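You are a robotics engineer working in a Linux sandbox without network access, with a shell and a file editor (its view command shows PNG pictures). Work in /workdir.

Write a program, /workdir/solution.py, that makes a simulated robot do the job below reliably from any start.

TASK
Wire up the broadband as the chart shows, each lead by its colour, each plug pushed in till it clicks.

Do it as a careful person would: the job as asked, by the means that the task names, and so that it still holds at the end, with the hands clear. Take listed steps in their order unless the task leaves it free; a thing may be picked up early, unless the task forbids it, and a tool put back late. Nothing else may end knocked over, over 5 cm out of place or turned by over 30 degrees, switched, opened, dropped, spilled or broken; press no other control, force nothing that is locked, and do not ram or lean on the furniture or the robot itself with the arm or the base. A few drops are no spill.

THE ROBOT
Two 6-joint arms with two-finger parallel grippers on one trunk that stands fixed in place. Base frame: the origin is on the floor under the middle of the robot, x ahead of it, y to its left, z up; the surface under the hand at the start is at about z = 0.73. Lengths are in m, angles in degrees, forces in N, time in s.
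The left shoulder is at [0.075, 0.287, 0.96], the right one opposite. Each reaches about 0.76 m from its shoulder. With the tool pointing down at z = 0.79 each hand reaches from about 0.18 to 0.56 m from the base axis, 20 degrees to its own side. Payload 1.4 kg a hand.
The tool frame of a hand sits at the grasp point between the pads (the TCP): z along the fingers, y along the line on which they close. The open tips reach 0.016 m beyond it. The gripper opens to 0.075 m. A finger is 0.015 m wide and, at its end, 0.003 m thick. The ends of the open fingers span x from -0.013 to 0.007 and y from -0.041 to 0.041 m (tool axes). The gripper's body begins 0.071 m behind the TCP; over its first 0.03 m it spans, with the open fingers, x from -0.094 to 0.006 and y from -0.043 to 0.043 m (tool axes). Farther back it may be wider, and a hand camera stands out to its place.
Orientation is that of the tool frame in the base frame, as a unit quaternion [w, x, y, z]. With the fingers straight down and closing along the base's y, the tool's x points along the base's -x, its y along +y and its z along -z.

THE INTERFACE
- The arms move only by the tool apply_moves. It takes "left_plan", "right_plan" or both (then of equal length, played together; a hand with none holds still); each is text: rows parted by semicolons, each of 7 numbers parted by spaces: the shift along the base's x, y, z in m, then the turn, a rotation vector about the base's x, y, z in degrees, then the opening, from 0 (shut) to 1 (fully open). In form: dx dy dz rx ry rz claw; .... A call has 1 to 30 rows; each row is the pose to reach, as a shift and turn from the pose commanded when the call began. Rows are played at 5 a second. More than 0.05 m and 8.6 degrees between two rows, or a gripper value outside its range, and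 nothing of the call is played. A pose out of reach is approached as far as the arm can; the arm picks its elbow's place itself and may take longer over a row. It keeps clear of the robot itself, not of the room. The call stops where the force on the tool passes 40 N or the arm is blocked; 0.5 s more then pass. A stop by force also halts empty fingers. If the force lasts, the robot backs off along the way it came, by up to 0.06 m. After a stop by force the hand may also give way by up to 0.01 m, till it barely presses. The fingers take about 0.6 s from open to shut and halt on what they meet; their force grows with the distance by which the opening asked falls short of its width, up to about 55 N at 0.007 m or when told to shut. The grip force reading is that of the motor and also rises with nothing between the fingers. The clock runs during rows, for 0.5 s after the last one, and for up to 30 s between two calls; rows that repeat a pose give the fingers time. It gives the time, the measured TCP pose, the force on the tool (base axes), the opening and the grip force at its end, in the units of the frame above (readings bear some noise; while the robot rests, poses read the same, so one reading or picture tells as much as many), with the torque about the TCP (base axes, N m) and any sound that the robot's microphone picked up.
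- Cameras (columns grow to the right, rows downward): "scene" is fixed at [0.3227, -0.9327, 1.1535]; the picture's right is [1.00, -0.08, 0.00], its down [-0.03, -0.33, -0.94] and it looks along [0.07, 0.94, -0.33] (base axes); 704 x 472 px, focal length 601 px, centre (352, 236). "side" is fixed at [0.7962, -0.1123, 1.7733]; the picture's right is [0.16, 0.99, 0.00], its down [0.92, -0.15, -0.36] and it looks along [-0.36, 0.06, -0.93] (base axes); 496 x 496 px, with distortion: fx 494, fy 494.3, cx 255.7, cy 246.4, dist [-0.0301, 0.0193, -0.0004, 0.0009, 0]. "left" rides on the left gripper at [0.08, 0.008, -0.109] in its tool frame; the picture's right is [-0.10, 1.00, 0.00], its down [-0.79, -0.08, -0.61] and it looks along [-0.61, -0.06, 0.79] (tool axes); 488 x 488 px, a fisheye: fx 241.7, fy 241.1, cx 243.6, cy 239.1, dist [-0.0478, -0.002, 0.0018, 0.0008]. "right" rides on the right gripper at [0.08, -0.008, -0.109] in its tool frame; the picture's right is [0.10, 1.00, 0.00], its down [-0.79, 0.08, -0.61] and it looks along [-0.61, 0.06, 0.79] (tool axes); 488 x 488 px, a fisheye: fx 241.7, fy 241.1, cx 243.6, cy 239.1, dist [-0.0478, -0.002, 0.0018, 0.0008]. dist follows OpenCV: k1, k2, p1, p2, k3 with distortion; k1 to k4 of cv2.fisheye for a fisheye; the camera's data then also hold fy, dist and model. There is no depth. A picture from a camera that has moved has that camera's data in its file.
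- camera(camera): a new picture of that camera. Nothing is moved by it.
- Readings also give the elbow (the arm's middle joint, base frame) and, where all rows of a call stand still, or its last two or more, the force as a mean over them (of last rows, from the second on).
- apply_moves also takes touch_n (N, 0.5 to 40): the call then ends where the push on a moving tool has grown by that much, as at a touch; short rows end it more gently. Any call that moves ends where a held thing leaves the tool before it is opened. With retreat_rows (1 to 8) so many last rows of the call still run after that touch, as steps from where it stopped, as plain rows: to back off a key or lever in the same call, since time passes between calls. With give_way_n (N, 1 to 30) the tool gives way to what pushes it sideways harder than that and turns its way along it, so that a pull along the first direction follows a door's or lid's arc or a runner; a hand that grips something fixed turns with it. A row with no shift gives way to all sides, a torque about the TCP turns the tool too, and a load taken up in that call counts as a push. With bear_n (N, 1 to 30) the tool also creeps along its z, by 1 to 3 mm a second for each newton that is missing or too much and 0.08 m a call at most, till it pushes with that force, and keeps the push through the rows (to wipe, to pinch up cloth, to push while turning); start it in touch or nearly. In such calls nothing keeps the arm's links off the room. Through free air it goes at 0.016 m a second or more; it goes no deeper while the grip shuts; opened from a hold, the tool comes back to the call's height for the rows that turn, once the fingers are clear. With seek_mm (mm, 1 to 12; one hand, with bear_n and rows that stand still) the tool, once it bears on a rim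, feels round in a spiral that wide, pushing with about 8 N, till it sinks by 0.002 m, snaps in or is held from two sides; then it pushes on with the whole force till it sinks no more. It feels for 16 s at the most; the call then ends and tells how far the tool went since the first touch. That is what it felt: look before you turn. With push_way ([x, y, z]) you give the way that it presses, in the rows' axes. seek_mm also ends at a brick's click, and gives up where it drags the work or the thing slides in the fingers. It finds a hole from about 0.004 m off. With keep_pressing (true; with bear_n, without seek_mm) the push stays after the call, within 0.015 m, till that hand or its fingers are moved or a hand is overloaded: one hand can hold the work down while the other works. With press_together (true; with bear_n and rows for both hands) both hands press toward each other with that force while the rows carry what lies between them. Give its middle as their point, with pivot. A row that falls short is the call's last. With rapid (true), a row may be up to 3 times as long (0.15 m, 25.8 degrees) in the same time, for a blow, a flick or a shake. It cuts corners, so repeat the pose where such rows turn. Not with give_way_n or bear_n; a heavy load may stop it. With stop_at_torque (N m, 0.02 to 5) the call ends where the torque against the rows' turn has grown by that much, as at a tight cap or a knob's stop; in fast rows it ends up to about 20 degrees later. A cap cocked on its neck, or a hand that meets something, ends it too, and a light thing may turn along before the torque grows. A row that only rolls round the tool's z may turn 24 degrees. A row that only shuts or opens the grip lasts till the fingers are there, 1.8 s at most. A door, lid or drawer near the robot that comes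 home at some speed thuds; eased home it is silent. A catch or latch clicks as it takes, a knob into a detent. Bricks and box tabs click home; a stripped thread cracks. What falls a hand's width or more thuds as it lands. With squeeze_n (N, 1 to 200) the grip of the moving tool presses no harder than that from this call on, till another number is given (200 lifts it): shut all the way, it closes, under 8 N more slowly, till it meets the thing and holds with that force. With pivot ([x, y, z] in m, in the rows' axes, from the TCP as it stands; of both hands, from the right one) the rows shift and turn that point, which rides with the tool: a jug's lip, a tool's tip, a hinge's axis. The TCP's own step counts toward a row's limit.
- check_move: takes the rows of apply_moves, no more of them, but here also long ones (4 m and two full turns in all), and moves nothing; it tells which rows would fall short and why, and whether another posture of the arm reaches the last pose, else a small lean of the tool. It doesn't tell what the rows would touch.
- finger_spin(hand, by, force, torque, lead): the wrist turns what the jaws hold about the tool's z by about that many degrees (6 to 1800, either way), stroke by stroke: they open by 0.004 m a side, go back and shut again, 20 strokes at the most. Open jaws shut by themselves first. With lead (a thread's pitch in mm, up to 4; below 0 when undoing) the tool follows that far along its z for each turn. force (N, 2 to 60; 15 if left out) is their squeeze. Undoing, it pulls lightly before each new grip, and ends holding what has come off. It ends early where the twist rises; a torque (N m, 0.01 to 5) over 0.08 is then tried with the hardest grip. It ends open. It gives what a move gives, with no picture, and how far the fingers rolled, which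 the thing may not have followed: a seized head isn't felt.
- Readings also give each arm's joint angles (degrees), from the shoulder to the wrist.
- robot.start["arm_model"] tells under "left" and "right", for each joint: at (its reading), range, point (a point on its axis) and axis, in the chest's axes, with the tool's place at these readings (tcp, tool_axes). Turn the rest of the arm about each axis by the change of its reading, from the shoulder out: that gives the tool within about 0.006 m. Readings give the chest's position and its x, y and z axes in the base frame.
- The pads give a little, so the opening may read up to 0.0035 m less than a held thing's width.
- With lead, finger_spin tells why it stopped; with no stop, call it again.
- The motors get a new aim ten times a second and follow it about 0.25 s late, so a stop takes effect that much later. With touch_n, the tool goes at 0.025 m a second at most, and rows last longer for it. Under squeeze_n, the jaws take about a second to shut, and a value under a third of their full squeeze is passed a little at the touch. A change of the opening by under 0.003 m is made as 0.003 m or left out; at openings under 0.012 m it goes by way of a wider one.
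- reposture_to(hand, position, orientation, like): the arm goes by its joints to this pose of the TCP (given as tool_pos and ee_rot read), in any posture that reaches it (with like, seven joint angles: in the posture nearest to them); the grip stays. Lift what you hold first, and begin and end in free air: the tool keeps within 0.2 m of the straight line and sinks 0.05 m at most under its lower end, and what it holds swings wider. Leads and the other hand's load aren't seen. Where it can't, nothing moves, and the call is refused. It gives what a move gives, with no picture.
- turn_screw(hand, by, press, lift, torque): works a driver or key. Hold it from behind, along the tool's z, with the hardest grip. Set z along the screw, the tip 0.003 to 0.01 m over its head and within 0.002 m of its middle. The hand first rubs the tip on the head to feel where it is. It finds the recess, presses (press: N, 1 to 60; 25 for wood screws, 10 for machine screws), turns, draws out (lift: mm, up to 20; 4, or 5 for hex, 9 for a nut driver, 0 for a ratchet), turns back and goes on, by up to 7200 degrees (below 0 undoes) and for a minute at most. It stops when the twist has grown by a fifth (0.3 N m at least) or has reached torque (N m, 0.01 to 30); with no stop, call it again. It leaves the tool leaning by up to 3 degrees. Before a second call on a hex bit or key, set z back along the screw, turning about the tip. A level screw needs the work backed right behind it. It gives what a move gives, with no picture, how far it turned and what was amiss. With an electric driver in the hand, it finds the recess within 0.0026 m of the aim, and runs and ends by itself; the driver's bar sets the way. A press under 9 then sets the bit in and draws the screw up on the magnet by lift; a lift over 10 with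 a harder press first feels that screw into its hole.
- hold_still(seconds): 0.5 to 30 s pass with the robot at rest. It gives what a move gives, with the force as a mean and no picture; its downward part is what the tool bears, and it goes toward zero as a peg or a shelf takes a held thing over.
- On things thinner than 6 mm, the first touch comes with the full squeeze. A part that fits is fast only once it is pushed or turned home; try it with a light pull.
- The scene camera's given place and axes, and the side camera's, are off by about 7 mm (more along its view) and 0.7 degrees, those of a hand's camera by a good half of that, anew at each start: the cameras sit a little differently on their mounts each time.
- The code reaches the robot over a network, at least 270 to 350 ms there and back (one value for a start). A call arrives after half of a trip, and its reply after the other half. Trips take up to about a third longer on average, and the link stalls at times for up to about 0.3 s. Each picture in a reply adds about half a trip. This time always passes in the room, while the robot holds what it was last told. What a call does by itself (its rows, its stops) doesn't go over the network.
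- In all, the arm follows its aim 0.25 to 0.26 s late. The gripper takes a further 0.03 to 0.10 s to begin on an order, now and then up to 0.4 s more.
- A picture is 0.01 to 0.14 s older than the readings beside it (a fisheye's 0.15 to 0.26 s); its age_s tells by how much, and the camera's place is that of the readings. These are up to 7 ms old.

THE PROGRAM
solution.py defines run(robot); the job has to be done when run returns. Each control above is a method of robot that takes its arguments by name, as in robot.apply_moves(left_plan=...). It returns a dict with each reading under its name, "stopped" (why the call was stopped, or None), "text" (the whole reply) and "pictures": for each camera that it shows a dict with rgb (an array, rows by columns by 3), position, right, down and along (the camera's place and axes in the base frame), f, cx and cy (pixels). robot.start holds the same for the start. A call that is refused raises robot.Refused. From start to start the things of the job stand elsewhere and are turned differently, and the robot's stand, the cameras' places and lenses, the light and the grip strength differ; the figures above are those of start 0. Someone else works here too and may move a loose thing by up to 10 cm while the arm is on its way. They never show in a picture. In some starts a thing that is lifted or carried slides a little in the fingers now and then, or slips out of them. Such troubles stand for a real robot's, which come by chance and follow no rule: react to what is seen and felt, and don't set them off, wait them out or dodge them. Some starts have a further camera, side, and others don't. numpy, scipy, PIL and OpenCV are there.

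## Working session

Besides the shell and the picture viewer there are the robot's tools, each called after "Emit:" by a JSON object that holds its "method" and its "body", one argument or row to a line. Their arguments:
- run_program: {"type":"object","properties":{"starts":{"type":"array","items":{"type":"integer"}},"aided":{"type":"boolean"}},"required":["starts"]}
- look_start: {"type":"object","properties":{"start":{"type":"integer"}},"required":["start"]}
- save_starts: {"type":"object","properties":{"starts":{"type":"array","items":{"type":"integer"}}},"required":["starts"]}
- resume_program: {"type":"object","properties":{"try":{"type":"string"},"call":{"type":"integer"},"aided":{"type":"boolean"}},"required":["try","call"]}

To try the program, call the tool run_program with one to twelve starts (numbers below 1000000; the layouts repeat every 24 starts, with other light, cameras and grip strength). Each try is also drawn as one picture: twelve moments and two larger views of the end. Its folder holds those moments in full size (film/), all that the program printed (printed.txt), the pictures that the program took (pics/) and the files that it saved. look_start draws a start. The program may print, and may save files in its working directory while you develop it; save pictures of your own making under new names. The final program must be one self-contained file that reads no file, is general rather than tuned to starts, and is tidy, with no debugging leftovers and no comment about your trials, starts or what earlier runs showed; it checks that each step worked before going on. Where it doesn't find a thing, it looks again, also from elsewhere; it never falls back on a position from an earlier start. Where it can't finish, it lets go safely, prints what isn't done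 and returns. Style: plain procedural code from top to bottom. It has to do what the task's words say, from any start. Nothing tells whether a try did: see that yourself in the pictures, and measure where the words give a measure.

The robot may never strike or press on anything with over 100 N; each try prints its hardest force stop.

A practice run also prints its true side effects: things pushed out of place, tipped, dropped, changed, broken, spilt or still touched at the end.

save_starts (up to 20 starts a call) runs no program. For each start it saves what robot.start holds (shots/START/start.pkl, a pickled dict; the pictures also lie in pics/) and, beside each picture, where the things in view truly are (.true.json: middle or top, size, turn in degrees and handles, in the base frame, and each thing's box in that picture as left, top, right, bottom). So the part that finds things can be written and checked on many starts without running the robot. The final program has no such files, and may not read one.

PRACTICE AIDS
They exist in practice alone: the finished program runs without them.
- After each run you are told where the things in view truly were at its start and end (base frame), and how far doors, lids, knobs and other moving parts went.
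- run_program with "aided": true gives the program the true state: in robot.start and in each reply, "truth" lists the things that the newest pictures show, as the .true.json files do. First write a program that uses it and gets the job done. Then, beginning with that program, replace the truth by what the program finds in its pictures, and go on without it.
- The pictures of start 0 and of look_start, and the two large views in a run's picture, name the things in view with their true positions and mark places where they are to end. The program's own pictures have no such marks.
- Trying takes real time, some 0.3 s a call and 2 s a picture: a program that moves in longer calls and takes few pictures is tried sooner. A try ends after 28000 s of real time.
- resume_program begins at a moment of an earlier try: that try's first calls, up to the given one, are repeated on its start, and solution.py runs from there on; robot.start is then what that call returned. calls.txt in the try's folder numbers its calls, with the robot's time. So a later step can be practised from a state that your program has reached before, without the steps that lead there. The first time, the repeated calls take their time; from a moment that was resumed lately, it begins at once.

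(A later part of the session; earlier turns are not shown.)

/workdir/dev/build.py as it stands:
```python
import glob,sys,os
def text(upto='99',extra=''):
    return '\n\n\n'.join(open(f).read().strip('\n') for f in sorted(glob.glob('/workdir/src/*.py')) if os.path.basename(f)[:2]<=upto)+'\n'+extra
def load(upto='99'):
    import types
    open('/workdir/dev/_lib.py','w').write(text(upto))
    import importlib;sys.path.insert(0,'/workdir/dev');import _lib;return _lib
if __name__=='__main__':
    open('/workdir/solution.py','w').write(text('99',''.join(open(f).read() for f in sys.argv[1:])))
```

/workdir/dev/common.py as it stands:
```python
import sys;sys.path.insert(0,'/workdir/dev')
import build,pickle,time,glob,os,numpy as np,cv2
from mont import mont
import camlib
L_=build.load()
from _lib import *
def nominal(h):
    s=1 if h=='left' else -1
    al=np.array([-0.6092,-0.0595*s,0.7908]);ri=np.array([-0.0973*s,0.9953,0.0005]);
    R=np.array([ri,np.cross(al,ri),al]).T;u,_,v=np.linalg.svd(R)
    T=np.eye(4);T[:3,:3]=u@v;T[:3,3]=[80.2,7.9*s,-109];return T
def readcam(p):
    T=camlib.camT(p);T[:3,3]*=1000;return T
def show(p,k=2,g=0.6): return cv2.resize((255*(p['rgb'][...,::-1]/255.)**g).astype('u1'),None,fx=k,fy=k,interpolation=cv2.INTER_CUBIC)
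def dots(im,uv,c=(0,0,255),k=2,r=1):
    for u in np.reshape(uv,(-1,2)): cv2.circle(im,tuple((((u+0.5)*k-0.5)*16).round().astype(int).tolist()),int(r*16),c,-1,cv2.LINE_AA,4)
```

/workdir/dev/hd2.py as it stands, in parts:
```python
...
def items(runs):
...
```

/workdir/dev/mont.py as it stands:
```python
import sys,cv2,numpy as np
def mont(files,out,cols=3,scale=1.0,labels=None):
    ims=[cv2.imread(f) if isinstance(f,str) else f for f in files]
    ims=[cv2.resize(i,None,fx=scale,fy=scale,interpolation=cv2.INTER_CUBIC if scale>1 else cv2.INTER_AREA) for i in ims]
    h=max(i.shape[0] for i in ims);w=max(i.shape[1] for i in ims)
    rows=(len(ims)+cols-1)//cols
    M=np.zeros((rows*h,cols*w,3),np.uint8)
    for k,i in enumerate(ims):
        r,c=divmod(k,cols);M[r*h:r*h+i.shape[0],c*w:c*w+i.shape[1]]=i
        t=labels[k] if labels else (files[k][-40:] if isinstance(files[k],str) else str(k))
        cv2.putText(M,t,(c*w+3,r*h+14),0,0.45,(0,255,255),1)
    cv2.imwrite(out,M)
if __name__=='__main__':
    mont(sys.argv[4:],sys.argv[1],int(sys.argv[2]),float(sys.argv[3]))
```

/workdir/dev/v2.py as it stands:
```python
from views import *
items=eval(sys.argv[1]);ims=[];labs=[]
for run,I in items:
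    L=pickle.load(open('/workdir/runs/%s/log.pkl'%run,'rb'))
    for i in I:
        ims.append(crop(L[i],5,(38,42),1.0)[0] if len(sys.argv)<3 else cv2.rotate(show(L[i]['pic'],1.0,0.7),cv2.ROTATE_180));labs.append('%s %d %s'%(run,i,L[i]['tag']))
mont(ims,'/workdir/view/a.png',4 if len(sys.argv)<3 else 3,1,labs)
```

View /workdir/runs/032_start130/film.png

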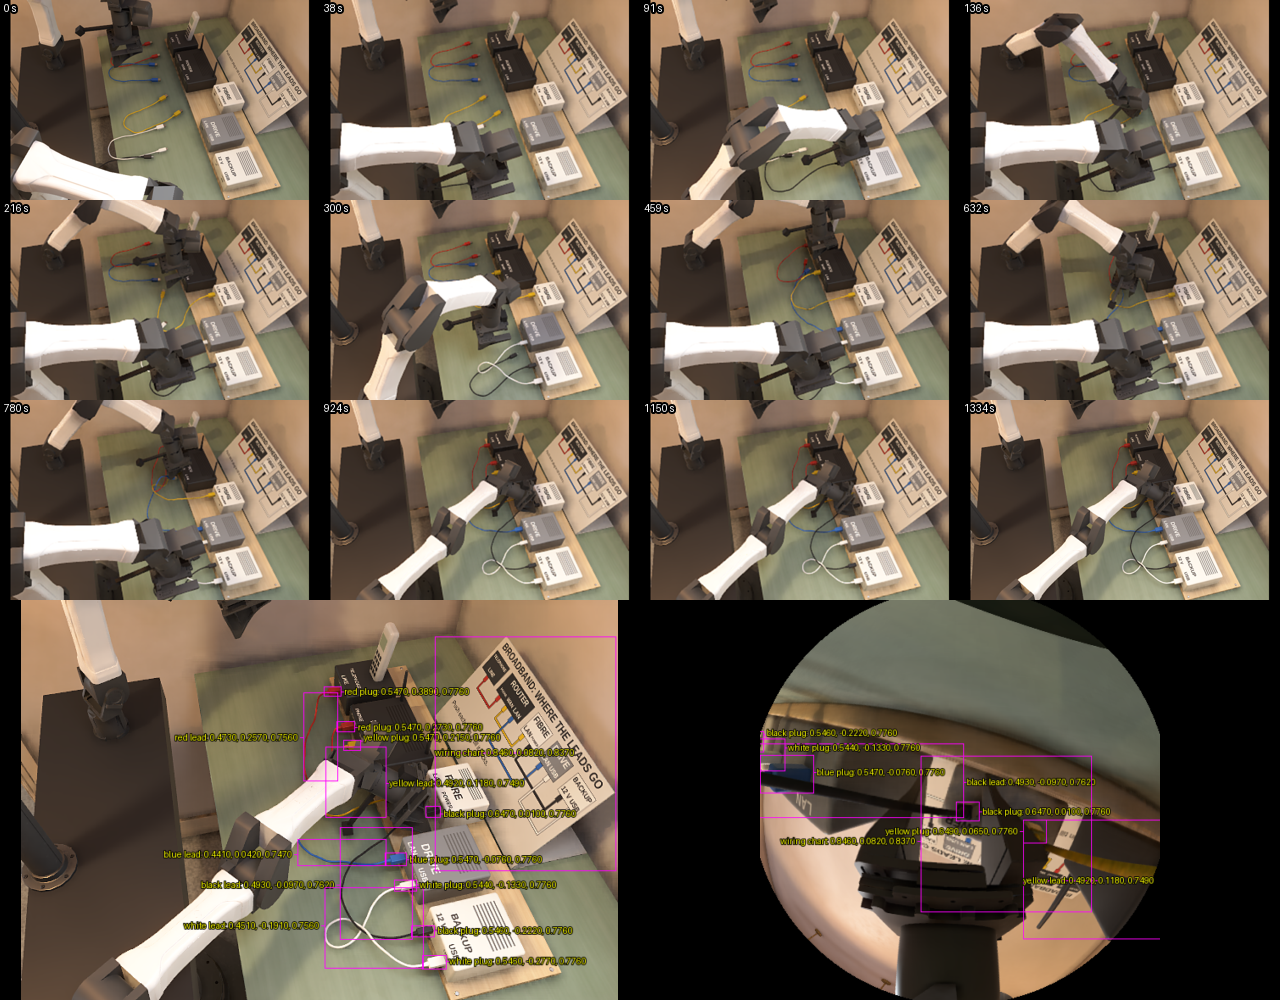

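```bash
cd /workdir; awk -F'[][ ]' '$2>=468 && $2<=512' runs/032_start130/log.txt | cut -c1-330 | sed 's/  */ /g'
```

```text
[468 801s] LOOK #116 is_home left marks 19 tool [-40. 86.2 103.85] corr [-0.4 0.74 0.2 0.02 -0.04 0.12]
[468 801s] HOME? #116 LAN [-0.5 7.4] true-est nose [-0.25 0. -0.44
[468 801s] ==== RESULT blue ('ROUTER', 'LAN') home
[468 801s] ORDER blaL 4.6
[468 801s] ==== WIRE black ('FIBRE', 'POWER') [ -48. -236.] 18
[469 803s] mv rise l 4 [-0.15 0.06 46.12 -0. 0. 0. ] short [-1.45 -1.34 4.62 -0.22 -0.47 -0.08] F [-3.7 1.3 -0.5] w 31.2/31 g0 
[470 806s] mv park l 9 [-179.12 280.11 74.99 -1.16 22.02 0.23] short [ 2.28 1.21 -3.51 0.29 -0.2 -0.51] F [-0.3 0.3 -0.9] w 31.2/31 g0 
[471 808s] mv look_from r 7 [164. 129.48 -96.61 -1.27 3.78 -0.35] short [ 0.8 1.18 -1.61 -0.41 0.11 -0.33] F [-3.5 -0.8 -0.1] w 74.9/75 g0 
[472 808s] LOOK #117 inspect right marks 9 tool [ -50.51 -238.74 129.8 ] corr [-1.84 -1.49 -1.89 -0.03 0.18 -0.09]
[472 808s] INSPECT #117 right True [ -49. -237.] 15 true-est nose [-1.74 2.3 -0.92] pitch/yaw [7. 2.] covers [('white', 75.5)]
[472 808s] ORDER blaL 4.5
[473 812s] mv look_from r 8 [ -1.82 0.76 -39.17 6.21 -38.19 14.38] short [-0.42 -0.84 4.53 0.29 -0.41 0.67] F [ 2.5 -0.1 0.2] w 20.9/21 g0 
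[474 812s] LOOK #118 take_plug right marks 11 tool [ -56.75 -237.63 95.8 ] corr [-0.35 0.49 0.4 -0.08 0.17 0.56]
[475 814s] mv set_astride r 4 [ -0.26 -1.08 -56.73 0.16 -0.62 0.15] short [ 0.24 -0.28 -4.53 0.32 0.07 -0.14] F [-0.5 0. 0.5] w 20.9/21 g0 
[476 816s] mv set_astride r 3 [ 0.19 -0.29 -20.74 0.32 0.07 -0.14] short [ 0.59 0.41 0.76 -0.1 0.12 -0.06] F [-1.1 -0.5 2.7] w 20.9/21 g0 
[477 817s] mv set_astride r 4 [ 0.55 0.39 -9.88 -0.1 0.12 -0.06] short [-1.65 -0.51 -3.28 -0.2 0.47 -0.21] F [-0.4 0.7 2.2] w 20.9/21 g0 
[478 819s] mv set_grip r 2 [0. 0. 0. 0. 0. 0.] short [-1.3 0.1 0.6 -0.05 -0. 0.1 ] F [-1.6 -0.1 1.4] w 11.0/0 g50 
[478 819s] GRIP right width 11.0 pitch 51 off [2.88 0.34 1.28]
[479 821s] mv rise r 6 [ 0.14 0.06 84.86 0. 0. 0. ] short [ 3.14 -0.04 6.06 0.14 -0.71 -0.1 ] F [-0.7 -0.9 -2.9] w 11.0/0 g50 
[480 824s] mv push_home r 9 [ 13.18 174.53 11.78 -4.43 17.37 -15.19] short [-0.02 2.03 -3.92 0.13 0.44 -0. ] F [-1.2 -1.6 0. ] w 11.0/0 g50 
[481 825s] mv push_home r 2 [22.07 2.26 -4.16 0.24 0.49 -0.06] short [-1.43 -3.04 -2.86 -0.51 0.5 0.1 ] F [0.5 0.8 0.4] w 11.0/0 g50 
[482 826s] mv push_home r 4 [ -1.31 -2.95 -43.74 -0.51 0.5 0.1 ] short [-0.01 0.05 0.16 0.18 -0.11 0.19] F [ 0.5 0.3 -0.1] w 11.0/0 g50 
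[483 826s] LOOK #119 push_home right marks 16 tool [-20.17 -60.97 55.15] corr [-2.96 -1.66 -3.81 -0.33 -0.03 -0.13]
[483 826s] HELD #119 score 7.1 fit (1.0 1.2 2) true (-0.7 -1.5 6)
[484 830s] mv push_home r 7 [ 78.27 4.13 -2.64 0.68 -19.82 0.9 ] short [ 2.87 0.73 3.16 0.23 -0.88 -0.31] F [-2.1 -1. -0.2] w 11.0/0 g50 
[485 831s] mv push_home r 2 [ 8.72 0.78 3.13 0.31 -0.86 -0.27] short [-1.68 -0.12 -0.87 0.07 0.33 0.21] F [ 9.2 6.3 -1.9] w 11.0/0 g50 
[486 831s] LOOK #120 push_home right marks 3 tool [ 63.34 -58.87 55.92] corr [-1.47 0.3 -1.17 -0.1 0.23 0.48]
[487 833s] mv push_home r 2 [ 3.66 -0.37 0.28 0.16 0.09 -0.26] short [ 0.46 0.53 0.88 -0.14 -0.06 -0.14] F [-1.5 -1.2 -0.1] w 11.0/0 g50 
[488 833s] LOOK #121 push_home right marks 2 tool [ 66.61 -59.85 55.32] corr [ 0. 0. 0. -0. 0. -0.]
[489 835s] mv push_home r 2 [ 2.89 0.54 0.87 -0.14 -0.05 -0.14] short [-0.51 0.94 0.57 0.23 0.11 0.15] F [-11.1 -6.8 1.8] w 11.0/0 g50 
[490 835s] LOOK #122 push_home right marks 2 tool [ 70.13 -60.25 55.57] corr [ 0. 0. 0. 0. 0. -0.]
[491 842s] mv press r 21 [11.21 1.05 0.53 -0. -0. -0. ] short [-0.79 -3.95 0.73 -0.78 0.1 -0.24] F [-8. -4.8 1.3] w 11.0/0 g50 
[491 842s] PRESS barrel False [11.7 1.1 0.6] 22 went [12.5 5.1 -0.1] true nose (-4.4 -1.7 -0.4) tilt 6
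[492 848s] mv press r 29 [ 0. 0. 0. 0. 0. -0.] short [ -26.1 -17.1 -139.8 -4.72 15.63 2.64] F [-8. -0.4 17.9] w 11.0/0 g50 ['heard: snap']
[492 848s] PRESS barrel True [0 0 0] 28 went [ 25.6 16.3 142.4] 
[493 850s] mv set_grip r 2 [0. 0. 0. 0. 0. 0.] short [-7.3 -6.4 -1.8 -2.36 1.63 -0.68] F [-3.5 2.3 18.8] w 23.8/24 g0 
[494 851s] mv let_go r 2 [-13.8 0.51 0.32 -0.04 -0.04 0. ] short [-0.7 10.61 74.82 5.42 -7.26 1.19] F [18.1 15.1 7.2] w 24.0/24 g0 ['stopped in row 2 (right hand): the force on the tool passed its limit at 40 N (the readings are from after the stop); the commanded pose is now the measured one']
[495 852s] mv rise r 6 [-124.83 -0.94 1.06 -0.33 -0.43 0.07] short [-110.83 7.06 43.36 3.72 -5.17 0.4 ] F [-7.9 -3. 8.7] w 24.2/24 g0 ['stopped in row 2 (right hand): the arm was blocked (hand on something outside); the commanded pose is now the measured one']
[496 855s] mv look_from r 3 [-21.84 -9.66 19.83 2.19 5.7 2.93] short [ 3.76 6.34 70.83 9.97 3.05 6.64] F [-135.3 -100.7 23.1] w 27.8/28 g0 ['stopped in row 1 (right hand): the arm was blocked (hand on something outside); the commanded pose is now the measured one']
[497 855s] LOOK #123 is_home right marks 0 tool [ 63.2 -65.41 27.06] corr [ 0. 0. 0. 0. -0. 0.]
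[497 855s] HOME? #123 POWER [-3. 2.] true-est nose [-1.02 0.46 -0.42
[498 875s] mv set_astride r 4 [18.28 6.41 53.39 10.25 3.21 6.19] short [21.98 6.91 56.99 13.68 7.86 10.3 ] F [-111.3 -89.1 33.4] w 28.3/28 g0 ['stopped in row 1 (right hand): the force on the tool passed its limit at 40 N (the readings are from after the stop); the commanded pose is now the measured one']
[499 883s] mv set_astride r 5 [22.09 6.98 40.98 13.54 7.67 10.62] short [20.99 2.58 35.78 12.99 8.33 10.45] F [-55.7 -43.3 24.7] w 28.3/28 g0 ['stopped in row 1 (right hand): the force on the tool passed its limit at 40 N (the readings are from after the stop); the commanded pose is now the measured one']
[500 892s] mv set_astride r 10 [21.04 2.62 25.28 12.92 8.29 10.57] short [22.44 3.12 27.28 13.11 7.99 10.46] F [-72.7 -60.2 26.9] w 28.1/28 g0 ['stopped in row 1 (right hand): the arm was blocked (hand on something outside); the commanded pose is now the measured one']
[501 902s] mv set_grip r 2 [0. 0. 0. 0. 0. 0.] short [-1. 1.1 0.1 0.1 -0.1 0.07] F [-78.7 -64.1 28.6] w 28.3/0 g0 ['stopped in row 1 (right hand): the force on the tool passed its limit at 40 N (the readings are from after the stop); the commanded pose is now the measured one']
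[501 902s] GRIP right width 28.3 pitch 52 off [-21.84 -4.01 -31.75]
[502 908s] mv set_grip r 2 [0. 0. 0. 0. 0. 0.] short [ 0. 0. 0. 0. -0. 0.] F [-78.3 -62.6 28.6] w 28.3/41 g0 ['stopped in row 1 (right hand): the force on the tool passed its limit at 40 N (the readings are from after the stop); the commanded pose is now the measured one']
[503 913s] mv let_go r 3 [ 0.01 0.04 18.02 0. -0. 0. ] short [ 0.01 0.14 18.02 0. -0. 0. ] F [-78.2 -63.2 28.4] w 28.3/41 g1 ['stopped in row 1 (right hand): the force on the tool passed its limit at 40 N (the readings are from after the stop); the commanded pose is now the measured one']
[504 918s] mv let_go r 6 [-0.26 -0.08 74.12 0. -0. 0. ] short [-0.26 -0.08 74.12 0. -0. 0. ] F [-79. -63.3 27.7] w 28.3/40 g1 ['stopped in row 1 (right hand): the force on the tool passed its limit at 40 N (the readings are from after the stop); the commanded pose is now the measured one']
[504 918s] ==== RESULT black ('FIBRE', 'POWER') home
[504 918s] CHECK 10 10
[505 924s] mv rise r 5 [-0.25 -0.17 74.12 0. 0. 0. ] short [-0.25 -0.17 74.12 0. 0. 0. ] F [-78.7 -62.8 28.4] w 28.3/40 g0 ['stopped in row 1 (right hand): the force on the tool passed its limit at 40 N (the readings are from after the stop); the commanded pose is now the measured one']
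[506 930s] mv rise r 4 [-82.95 -0.6 0.84 -0.22 -0.36 0.12] short [-82.25 3.1 -0.76 0.56 0.07 1.13] F [-69. -55.2 27.2] w 27.8/40 g0 ['stopped in row 1 (right hand): the force on the tool passed its limit at 40 N (the readings are from after the stop); the commanded pose is now the measured one']
[507 939s] mv look_from r 8 [ -99.4 -278.67 69.29 16.84 24.67 9.54] short [ -99.1 -278.27 70.49 16.13 24.48 9.85] F [-82.1 -65.8 29.2] w 28.1/32 g1 ['stopped in row 1 (right hand): the force on the tool passed its limit at 40 N (the readings are from after the stop); the commanded pose is now the measured
[508 939s] LOOK #124 is_home right marks 0 tool [ 61.28 -66.69 27.37] corr [ 0. 0. 0. -0. -0. 0.]
[508 939s] HOME? #124 USB [0. 0.2] true-est nose [-0.25 -0.41 0. 
[509 967s] mv set_astride r 16 [ -84.12 -278.05 55.53 16.23 24.37 9.96] short [ -83.52 -277.35 55.23 16.49 24.33 10.25] F [-80.6 -65.3 28.9] w 31.9/32 g0 ['stopped in row 1 (right hand): the force on the tool passed its limit at 40 N (the readings are from after the stop); the commanded pose is now the measu
[510 975s] mv set_astride r 16 [ -83.42 -277.34 39.12 16.55 24.32 10.18] short [ -83.22 -275.84 39.12 16.54 24.36 10.43] F [-76.5 -62.6 27.1] w 32.4/32 g1 ['stopped in row 1 (right hand): the force on the tool passed its limit at 40 N (the readings are from after the stop); the commanded pose is now the measu
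[511 986s] mv set_astride r 29 [ -83.16 -275.84 28.54 16.59 24.32 10.43] short [ -82.76 -276.74 28.44 16.6 24.38 10.16] F [-87.3 -71.4 29.1] w 32.4/32 g0 ['stopped in row 1 (right hand): the force on the tool passed its limit at 40 N (the readings are from after the stop); the commanded pose is now the measu
[512 990s] mv set_grip r 2 [0. 0. 0. 0. 0. 0.] short [-1.3 1.7 -5.5 0.35 0.52 0.62] F [-70.8 -56.1 27.3] w 32.2/0 g0 ['stopped in row 1 (right hand): the force on the tool passed its limit at 40 N (the readings are from after the stop); the commanded pose is now the measured one']
[512 990s] GRIP right width 32.2 pitch 36 off [ 85.25 278.21 -27.01]
```

```bash
cd /workdir/dev; cat views.py | head -30; python v2.py "[('032_start130',[117,118,119,120,122,123])]" full
```

```text
from common import *
def crop(e,k=3,half=(110,90),g=0.7):
    p=e['pic'];c=project(p,e['M'],[[0,0,5]])[0]
    A=np.array([[-k,0,k*(half[0]+c[0])],[0,-k,k*(half[1]+c[1])]])
    return cv2.warpAffine((255*(p['rgb'][...,::-1]/255.)**g).astype('u1'),A,(2*k*half[0],2*k*half[1]),flags=cv2.INTER_CUBIC),A
if __name__=='__main__':
    L=pickle.load(open('/workdir/runs/%s/log.pkl'%sys.argv[1],'rb'));I=eval(sys.argv[2])
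    if len(sys.argv)>3: mont([cv2.rotate(show(L[i]['pic'],1.2,0.7),cv2.ROTATE_180) for i in I],'/workdir/view/a.png',3,1,['%d %s'%(i,L[i]['tag']) for i in I])
    else: mont([crop(L[i],3,(75,70))[0] for i in I],'/workdir/view/a.png',4,1,['%d %s'%(i,L[i]['tag']) for i in I])
```

View /workdir/view/a.png

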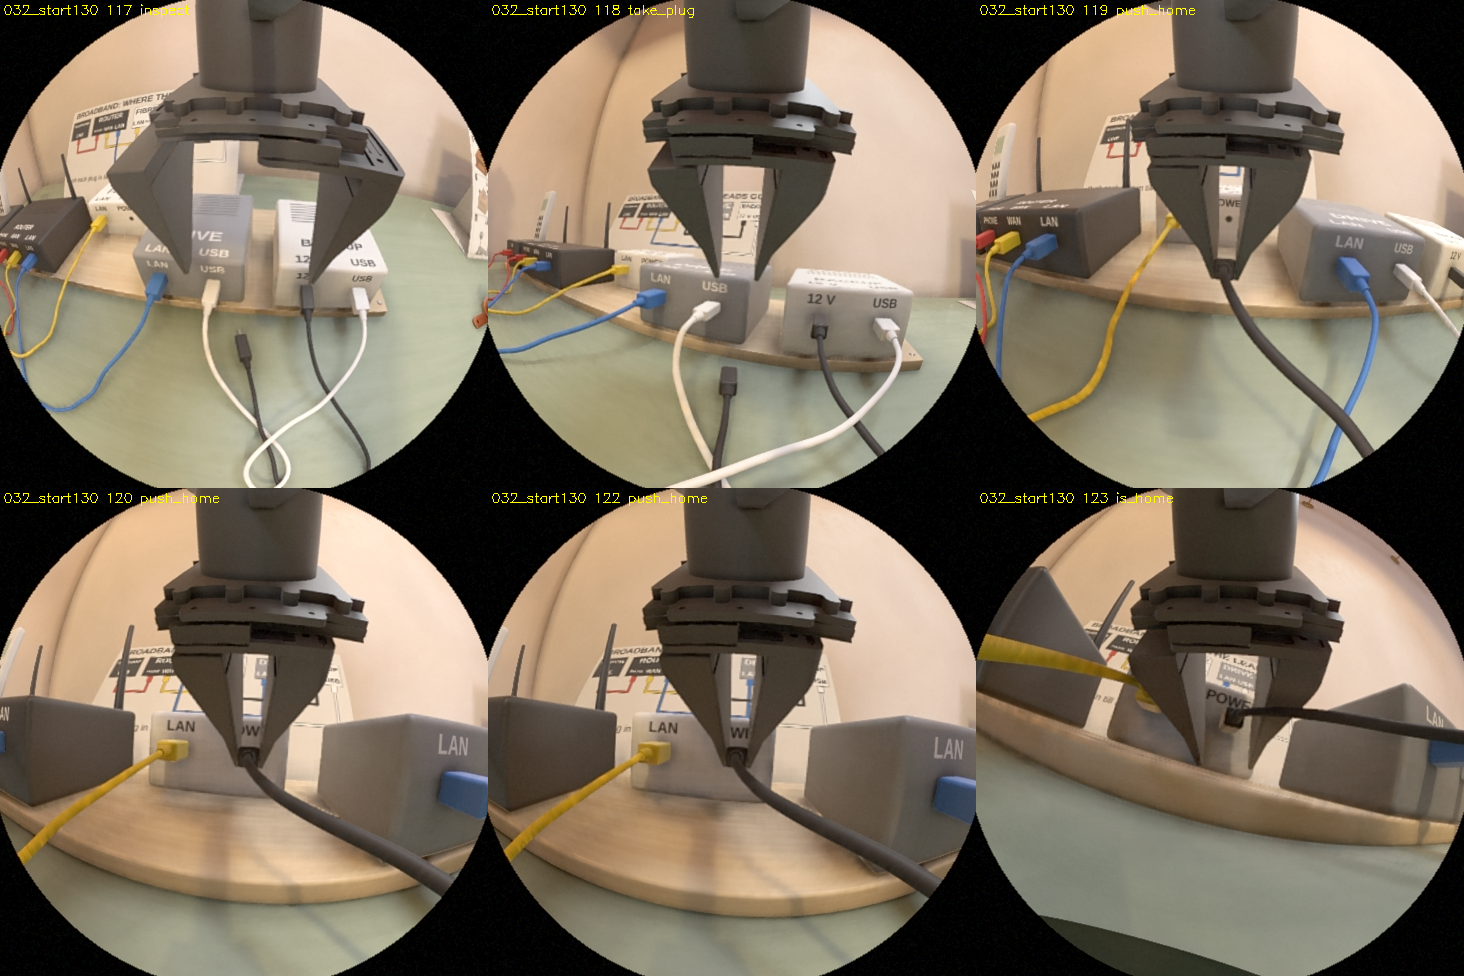

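```bash
cd /workdir/dev; python - <<'E'
import pickle,numpy as np
L=pickle.load(open('../runs/032_start130/log.pkl','rb'))
for i in range(117,126):
    e=L[i];print(i,e['tag'],e['r']['right_joint angles'],e['r']['right_elbow'],e['r']['right_tool_pos'])
print(L[122]['state']['errors'].round(1))
print(L[122]['state']['models']['right'])
E
cat ../src/40_arm.py; grep -n "^49[0-6]" ../runs/032_start130/calls.txt | cut -c1-1800; ls ../runs/032_start130/film
```

```text
117 inspect [16.3, 51.2, 0.0, 57.7, 63.1, 94.3, 14.1] [0.2768, -0.237, 1.1251] [0.51, -0.1705, 0.8583]
118 take_plug [17.4, 28.6, 0.0, 121.1, -16.7, 93.3, 0.6] [0.2002, -0.2559, 1.1919] [0.5086, -0.1689, 0.8146]
119 push_home [35.7, 67.7, 0.0, 45.9, 43.4, 109.3, 30.5] [0.2751, -0.1461, 1.0602] [0.5436, 0.0053, 0.783]
120 push_home [34.0, 73.0, 0.0, 44.7, 18.9, 117.1, 21.6] [0.2859, -0.1479, 1.0371] [0.6294, 0.0096, 0.7812]
121 push_home [33.7, 74.2, 0.0, 42.5, 20.0, 116.9, 21.8] [0.2881, -0.1481, 1.032] [0.6326, 0.0087, 0.7806]
122 push_home [33.6, 75.6, 0.0, 39.6, 21.6, 117.4, 21.7] [0.29, -0.1469, 1.0259] [0.636, 0.0083, 0.7809]
123 is_home [36.6, 86.1, 0.0, 25.7, 28.3, 130.6, 21.9] [0.288, -0.1312, 0.9779] [0.6287, 0.0027, 0.7545]
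124 is_home [38.4, 89.0, 0.0, 22.7, 28.1, 139.6, 24.3] [0.2829, -0.124, 0.9649] [0.6247, 0.0008, 0.7544]
125 is_home [38.5, 88.6, 0.0, 22.9, 30.0, 142.5, 25.9] [0.282, -0.1229, 0.967] [0.6212, -0.0068, 0.7591]
[ 7.10e+00  1.19e+02 -2.00e+00  1.00e+00 -1.40e+00  3.00e-01 -1.00e-01
 -1.00e+00 -1.10e+00  1.00e-01  3.00e-01 -2.00e-01  9.00e-01 -3.80e+00
 -1.60e+00  6.00e-01]
{'at': array([-25.51,   5.12,  99.07,  75.31,  90.69, -25.26]), 'range': array([[-148.,  173.],
       [ -88.,  118.],
       [   2.,  175.],
       [ -88.,   88.],
       [   2.,  178.],
       [-118.,  118.]]), 'tool': array([[-9.99988823e-01,  3.91945703e-03,  2.67426555e-03,
         2.83971960e+02],
       [ 3.87999700e-03,  9.99885901e-01, -1.46044529e-02,
        -4.29886400e+02],
       [-2.73120151e-03, -1.45939111e-02, -9.99889773e-01,
         9.80800000e+02],
       [ 0.00000000e+00,  0.00000000e+00,  0.00000000e+00,
         1.00000000e+00]]), 'axes': array([[ 0.        ,  0.        ,  1.        ],
       [ 0.43025561,  0.9027071 ,  0.        ],
       [ 0.43025561,  0.9027071 ,  0.        ],
       [ 0.43025561,  0.9027071 ,  0.        ],
       [-0.90267294,  0.43023933, -0.00870001],
       [ 0.00270581, -0.01459877, -0.99988977]]), 'points': array([[  59.92   , -300.076  ,  919.2    ],
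       [  78.02344, -308.66876,  960.1    ],
       [  99.22748, -318.76028, 1223.     ],
       [ 326.97092, -427.2692 , 1221.2    ],
       [ 363.17788, -444.65472, 1147.5    ],
       [ 327.57128, -428.16896, 1111.9    ]])}


# ---------------------------------------------------------------- the arms' geometry

def difference(a, b):
    """The shift and turn that take pose b to pose a."""
    return np.r_[a[:3, 3] - b[:3, 3], turn_of(a @ inverse(b))]


def arm_model(start, hand):
    """The arm's six joints and its tool in the base frame, at the start's readings."""
    model = start['arm_model'][hand]
    chest = pose(np.array(start['chest position']) * 1000)
    chest[:3, :3] = np.transpose(start['chest axes'])
    axes = Rotation.from_matrix(np.transpose(model['tool_axes']))
    tool = pose(np.array(model['tcp']) * 1000, axes.as_rotvec(degrees=True))
    return {'at': np.array(model['at'])[JOINTS], 'range': np.array(model['range'])[JOINTS], 'tool': chest @ tool,
            'axes': unit(np.array(model['axis'])[JOINTS] @ chest[:3, :3].T),
            'points': carry(chest, np.array(model['point'])[JOINTS] * 1000)}


def arm_pose(model, angles):
    """The tool's pose at these joint angles, and how a degree of each joint shifts and turns it."""
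    frame, axes, points = np.eye(4), [], []
    for axis, point, change in zip(model['axes'], model['points'], angles - model['at']):
        axes.append(frame[:3, :3] @ axis)
        points.append(carry(frame, point))
        frame = frame @ pose(point, axis * change) @ pose(-point)
    tool = frame @ model['tool']
    return tool, np.c_[np.radians(np.cross(axes, tool[:3, 3] - np.array(points))), axes].T


def arm_angles(model, tool, offsets=0):
    """Joint angles for a pose of the tool, and their margin to the limits (below zero: out of reach)."""
    angles = model['at'].copy()
    low, high = model['range'].T
    for _ in range(40):
        reached, slopes = arm_pose(model, angles + offsets)
        error = difference(tool, reached)
        if np.abs(error).max() < 0.01:
            return angles, min((angles - low).min(), (high - angles).min())
        step = np.linalg.solve(slopes.T @ slopes + 0.002 * np.eye(6), slopes.T @ error)
        angles = np.clip(angles + step * min(1, 20 / np.abs(step).max()), low - 15, high + 15)
    return angles, -15


def tilted(pitch, yaw=0):
    """The tool with its fingers pointing down and, by the pitch, ahead; they close across the heading."""
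    return pose(turn=(0, 0, yaw)) @ pose(turn=(0, 180 - pitch, 0))
490:490 835.7 s camera
491:491 841.7 s apply_moves
492:492 848.4 s apply_moves
493:493 849.8 s apply_moves
494:494 851.1 s apply_moves
495:495 852.5 s apply_moves
496:496 854.6 s apply_moves
00_0s.png
01_38s.png
02_91s.png
03_136s.png
04_216s.png
05_300s.png
06_459s.png
07_632s.png
08_780s.png
09_924s.png
10_1150s.png
11_1334s.png
```

```bash
cd /workdir; cat > solution.py <<'E'
def run(robot):
    s=robot.start
    print({k:v for k,v in s.items() if k.startswith('right') or k in('time_s','stopped')})
    print(s['text'][-300:])
    for c in ('scene','right'):
        r=robot.camera(camera=c)
        print([t for t in r.get('truth') or [] if t['name']=='black plug'])
    r=robot.hold_still(seconds=1)
    print({k:v for k,v in r.items() if k.startswith('right') or k in('time_s','stopped')})
E
```

```text
(no output)
```

Emit:
{"method": "resume_program", "body": {
  "try": "032_start130",
  "call": 492,
  "aided": true
}}

```text
start 130: the program ran to its end; ended at 851 s after 3 calls; force stops 0; side effects: net black lead a is still touched; picture: runs/033_start130/film.png
truly, at the start (base frame, m): yellow lead middle [0.362, 0.042, 0.732]; yellow plug middle [0.459, 0.124, 0.736], turned -66.0 degrees; yellow plug middle [0.498, 0.036, 0.736], turned -66.0 degrees; blue lead middle [0.335, 0.304, 0.733]; blue plug middle [0.458, 0.323, 0.737], turned -107.0 degrees; blue plug middle [0.45, 0.229, 0.736], turned -104.0 degrees; black lead middle [0.221, -0.156, 0.727]; black plug middle [0.34, -0.121, 0.737], turned -103.0 degrees; black plug middle [0.34, -0.219, 0.736], turned -97.0 degrees; red lead middle [0.354, 0.397, 0.733]; red plug middle [0.467, 0.465, 0.736],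 turned -79.0 degrees; red plug middle [0.483, 0.372, 0.736], turned -82.0 degrees; white lead middle [0.286, -0.061, 0.733]; white plug middle [0.414, -0.009, 0.735], turned -84.0 degrees; white plug middle [0.398, -0.107, 0.734], turned -87.0 degrees; thumb nut middle [0.33, -0.5, 0.741], turned -90.0 degrees
truly, at the end (base frame, m): yellow lead middle [0.492, 0.118, 0.75]; yellow plug middle [0.547, 0.215, 0.776], turned -90.0 degrees; yellow plug middle [0.649, 0.065, 0.776], turned -90.0 degrees; blue lead middle [0.441, 0.042, 0.747]; blue plug middle [0.547, 0.157, 0.776], turned -90.0 degrees; blue plug middle [0.547, -0.076, 0.776], turned -91.0 degrees; black lead middle [0.495, -0.097, 0.764]; black plug middle [0.647, 0.012, 0.777], turned -92.0 degrees; black plug middle [0.546, -0.222, 0.776], turned -90.0 degrees; red lead middle [0.473, 0.257, 0.756]; red plug middle [0.547, 0.389, 0.776], turned -88.0 degrees; red plug middle [0.547, 0.273, 0.776], turned -88.0 degrees; white lead middle [0.451, -0.193, 0.756]; white plug middle [0.545, -0.278, 0.776], turned -91.0 degrees; white plug middle [0.544, -0.133, 0.776], turned -90.0 degrees; wiring chart middle [0.846, 0.082, 0.837], turned -91.0 degrees
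{'stopped': None, 'time_s': 848.4, 'right_tool_pos': [0.674, 0.0302, 0.9203], 'right_ee_rot': [0.539, 0.035, 0.842, 0.006], 'right_contact_force': [-7.6, -1.3, 18.1], 'right_torque': [-0.54, 0.29, -0.02], 'right_grip_width': 0.011, 'right_grip_force': 50.0, 'right_joint angles': [34.6, 85.2, 0.0, -1.0, 35.7, 122.5, 20.2], 'right_elbow': [0.2931, -0.1391, 0.982], "right joints allow a turn about the tool's z of": [90.0, 0.0]}
ht_joint angles: [34.6, 85.2, 0.0, -1.0, 35.7, 122.5, 20.2]
right_elbow: [0.2931, -0.1391, 0.982]
right joints allow a turn about the tool's z of: [90.0, 0.0]
chest position: [-0.0007, -0.0001, 0.9601]
chest axes: [[1.0, 0.0, 0.0006], [0.0, 1.0, 0.0], [-0.0006, 0.0, 1.0]]
heard: snap
stops so far: 5
[{'name': 'black plug', 'centre': [0.647, 0.012, 0.777], 'size': [0.012, 0.012, 0.048], 'yaw': -92.0, 'tilt': 87, 'foot_top_z': [0.769, 0.785]}, {'name': 'black plug', 'centre': [0.546, -0.222, 0.776], 'size': [0.012, 0.012, 0.048], 'yaw': -90.0, 'tilt': 91, 'foot_top_z': [0.769, 0.782]}]
[{'name': 'black plug', 'centre': [0.647, 0.012, 0.777], 'size': [0.012, 0.012, 0.048], 'yaw': -92.0, 'tilt': 88, 'foot_top_z': [0.769, 0.784]}, {'name': 'black plug', 'centre': [0.546, -0.222, 0.776], 'size': [0.012, 0.012, 0.048], 'yaw': -90.0, 'tilt': 91, 'foot_top_z': [0.769, 0.782]}]
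{'stopped': None, 'time_s': 851.3, 'right_tool_pos': [0.6713, 0.0285, 0.879], 'right_ee_rot': [0.514, 0.026, 0.857, -0.018], 'right_contact_force': [13.7, 18.0, 25.4], 'right_mean force': [7.0, 12.08, 25.37], 'right_torque': [-0.38, -0.03, -0.05], 'right_grip_width': 0.011, 'right_grip_force': 49.3, 'right_joint angles': [34.7, 84.1, 0.0, 8.1, 32.1, 123.3, 20.2], 'right_elbow': [0.2921, -0.139, 0.987]}
```

```bash
cd /workdir; ls runs/033_start130/pics; cd dev; python mont.py ../view/a.png 2 1.0 $(ls ../runs/033_start130/pics/*scene.png | tail -1) $(ls ../runs/033_start130/pics/*right.png | tail -1); cd ..; python dev/build.py dev/hooks.py
```

```text
547_scene.json
547_scene.png
548_right.json
548_right.png
```

View /workdir/view/a.png

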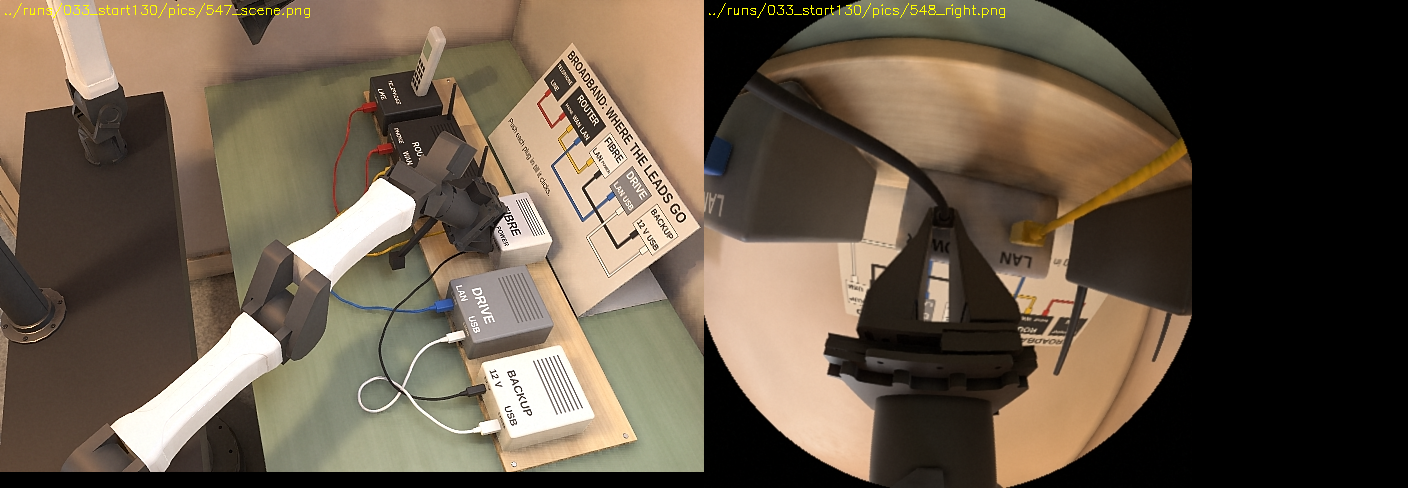

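```bash
cd /workdir/dev; cat > t_stretch.py <<'E'
import pickle,glob,sys,re,numpy as np
rows=[]
for d in sorted(sum((glob.glob('/workdir/runs/%s_*'%r) for r in sys.argv[1:]),[])):
    L=pickle.load(open(d+'/log.pkl','rb'));last=None;cur=None
    for l in open(d+'/log.txt'):
        m=re.search(r'LOOK #(\d+) (\w+)',l)
        if m: last=int(m[1]);cur=None
        if 'GRIP' in l: pitch=re.search(r'pitch (\d+)',l)[1]
        if 'PRESS' in l and L[last]['tag']=='push_home':
            e=L[last];h=e['h'];a=e['r'][h+'_joint angles']
            if cur is None: cur=[a[3],d[-12:],e['socket'][1][:3],h[0],'p'+pitch,'y%.0f'%(e['r'][h+'_tool_pos'][1]*1000)];rows.append(cur)
            m=re.search(r'PRESS \S+ (\w+) .*? (\S+) went (\[.*?\])',l);cur.append('%s%s%s'%(m[1][0],m[2],re.sub(r'\s+',' ',m[3])))
rows.sort(key=lambda r:r[0])
for r in rows:
    if r[0]<45 or r[0]<58 and len(r)>7: print(*r)
print(len(rows),np.histogram([r[0] for r in rows],[0,40,45,50,55,60,70,200])[0])
E
python t_stretch.py 019 024 029 030 031 032 | cut -c1-230
```

```text
39.6 032_start130 POW r p51 y8 F22[12.5 5.1 -0.1] T28[ 25.6 16.3 142.4]
47.1 032_start130 LAN l p39 y-78 F22[ 8.8 1. -2.1] T28[ 4.6 -0.4 -0. ]
50.7 /029_start68 LAN r p42 y-33 F22[10.6 1. 0.6] T28[ 4.1 -0.9 0.4]
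52.7 /029_start63 LAN r p42 y-34 F22[ 4.5 -1.2 -4.9] F28[-0.4 -2.4 -2.9]
53.1 032_start122 LAN r p36 y-84 F22[11. 0.6 1.1] F28[-0.1 -0.2 0.1] T28[ 4.4 -0.4 0.1]
55.8 031_start111 LAN r p36 y57 F22[11.3 0.7 1. ] T28[ 3.4 0.1 -0.2]
56.6 032_start122 LAN r p36 y-85 F22[10.1 1.5 1.5] F28[ 1.7 -0.3 0.9] F28[0.2 0.2 0.4] F28[ 0.1 0. -0.1] F28[ 0.5 -0.1 0. ] F-18[-10. -4.3 -2. ]
57.4 032_start120 LAN r p36 y64 F22[11.7 0.3 -1.7] T28[3.5 0.1 0.2]
405 [  1   0  18  42  15  10 319]
```

```bash
cd /workdir/dev; sed -i 's/if r\[0\]<45 or r\[0\]<58 and len(r)>7/if r[0]<51/' t_stretch.py; python t_stretch.py 019 024 029 030 031 032 | cut -c1-130; cat t_elbow.py | head -20; grep -n "def first_choices" -A45 ../src/70_order.py
```

```text
39.6 032_start130 POW r p51 y8 F22[12.5 5.1 -0.1] T28[ 25.6 16.3 142.4]
45.0 032_start126 POW r p36 y-90 T22[14.1 0.3 2.3]
45.6 /030_start75 LAN r p39 y-36 T22[12.2 0.7 -0.4]
46.3 031_start104 POW r p42 y-40 T22[11.8 -0. 0.7]
46.7 /024_start55 LAN r p45 y21 T22[19.5 2.4 -0. ]
47.1 032_start130 LAN l p39 y-78 F22[ 8.8 1. -2.1] T28[ 4.6 -0.4 -0. ]
47.6 032_start123 LAN r p39 y-37 T22[14.5 2.2 1.5]
48.0 /024_start56 POW r p42 y-40 T22[15.7 0.2 1.1]
48.3 /030_start61 WAN r p36 y64 T22[13.8 -0. 0.6]
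48.5 032_start120 LAN r p39 y-31 T22[14.8 1.5 -0.4]
48.7 /029_start60 LAN r p39 y-87 T22[16.4 1.7 0.2]
48.7 /029_start66 POW r p42 y-42 T22[12.5 2. 0.5]
48.9 032_start132 LAN r p39 y-87 T22[14.1 1.6 0.2]
48.9 032_start133 LAN r p36 y-87 T22[14.3 0.5 -0.9]
49.5 /029_start70 POW r p36 y-87 T22[12.6 0.7 1.6]
49.8 /029_start66 LAN l p48 y17 T22[13.8 -0.3 0.4]
49.8 031_start103 LAN l p45 y14 T22[14. -0.8 1.4]
49.8 032_start133 WAN r p36 y62 T22[14.5 1.5 -0.2]
49.9 /030_start79 LAN l p45 y14 T22[15.8 -0.5 1.5]
50.0 /029_start68 POW r p36 y-87 T22[12.9 0.7 1.3]
50.1 031_start103 POW r p39 y-33 T22[13.2 -0.1 -1.5]
50.2 /030_start61 LAN r p36 y-86 T22[13.7 -0.6 1.2]
50.6 031_start110 POW r p36 y-89 T22[12.8 -0.8 -0.6]
50.7 /029_start68 LAN r p42 y-33 F22[10.6 1. 0.6] T28[ 4.1 -0.9 0.4]
50.7 /029_start70 LAN r p42 y-32 T22[17.4 -0.4 1.8]
50.8 /024_start54 LAN r p45 y-36 T22[15.7 -0.2 2.4]
405 [  1   0  18  42  15  10 319]
import pickle,numpy as np,glob,re,sys
rows=[]
for d in sorted(sum((glob.glob('/workdir/runs/%s_*'%r) for r in sys.argv[1:]),[])):
    L=pickle.load(open(d+'/log.pkl','rb'));T=open(d+'/log.txt').read().split('\n')
    for n,l in enumerate(T):
        m=re.search(r'LOOK #(\d+) (\w+) (\w+) marks (\d+) .*corr \[(.*?)\]',l)
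        if not m: continue
        e=L[int(m[1])];a=e['r'][e['h']+'_joint angles'];c=np.array(m[5].split(),float)
        s=re.search(r'short \[(.*?)\]',T[n-1]);s=np.array(s[1].split(),float) if s else np.zeros(6)
        g=next((x for x in T[n+1:n+7] if 'GRIP' in x),None);off=np.array(re.search(r'off \[(.*?)\]',g)[1].split(),float) if g else None
        rows.append((a[3],a[1],m[2],int(m[4]),np.linalg.norm(c[:3]),np.linalg.norm(s[:3]),off,d[-11:],int(m[1])))
for lo,hi in ((0,25),(25,35),(35,40),(40,45),(45,50),(50,55),(55,60),(60,70),(70,90),(90,180)):
    R=[r for r in rows if lo<=r[0]<hi]
    if not R: continue
    G=[np.abs(r[6]).max() for r in R if r[6] is not None and r[2] in('take_plug','shift_plug')]
    q=lambda v:np.round(np.percentile(v,[50,90,100]),1) if len(v) else ''
    print(lo,hi,len(R),'corr',q([r[4] for r in R]),'short',q([r[5] for r in R]),'few marks',sum(r[3]<6 for r in R),'grip',len(G),q(G),{t:sum(r[2]==t for r in R) for t in set(r[2] for r in R)})
61:def first_choices(job, seated):
62-    """For each lying plug, the cost of the best order that begins with it: cords that lie over plugs, hook and drag."""
63-    plugs = job.plugs
64-
65-    @functools.cache
66-    def lead(socket, home, mate_home):
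67-        ends = []
68-        for end, done, mate_done in ((socket, home, mate_home), (MATE[socket], mate_home, home)):
69-            place = socket_pose(end) if done or end not in plugs else plugs[end]
70-            drawn_along = mate_done and not done and MATE[end] not in seated
71-            ends.append(towed(place, socket_pose(MATE[end])) if drawn_along else place)
72-        return *ends, cord_between(*ends)
73-
74-    @functools.cache
75-    def between(socket, mate_home, other, moved):
76-        plug, _, own_cord = lead(socket, False, mate_home)
77-        return hindrance(plug, own_cord[:15 if mate_home else 20], socket, lead(other, *moved)[2], moved)
78-
79-    @functools.cache
80-    def first_end(socket):
81-        goal, mate, _ = lead(socket, True, False)
82-        gap = (goal[1, 3] - mate[1, 3]) * np.sign(plugs[socket][1, 3] - mate[1, 3])
83-        dragged = np.linalg.norm(boot_of(mate) - boot_of(lead(socket, False, False)[1]))
84-        return dragged / 50 + 5 * np.clip((50 - gap) / 70, 0, 1)
85-
86-    def covered(socket, colour):
87-        arcs = [max(arc, 0) for arc, other in job.covers.get(socket, []) if other == colour]
88-        return 3 * np.exp(-min(arcs, default=np.inf) / 250)
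89-
90-    @functools.cache
91-    def choices(done):
92-        costs = {}
93-        for socket in sorted(set(plugs) - done):
94-            cost = job.setbacks[socket] * 0.6 ** (len(done) - len(seated))
95-            cost += 0 if MATE[socket] in done else first_end(socket)
96-            for colour, (a, b) in CHART.items():
97-                if colour != COLOUR[socket]:
98-                    cost += between(socket, MATE[socket] in done, a, (a in done, b in done))
99-                    if not {a, b} <= done and not {a, b} & (done - seated):
100-                        cost += covered(socket, colour)
101-            later = [value + 0.15 * (SOCKETS[other][1] * SOCKETS[socket][1] < 0)
102-                     for other, value in choices(done | {socket}).items()]
103-            costs[socket] = cost + min(later, default=0)
104-        return costs
105-
106-    return choices(frozenset(seated))
```

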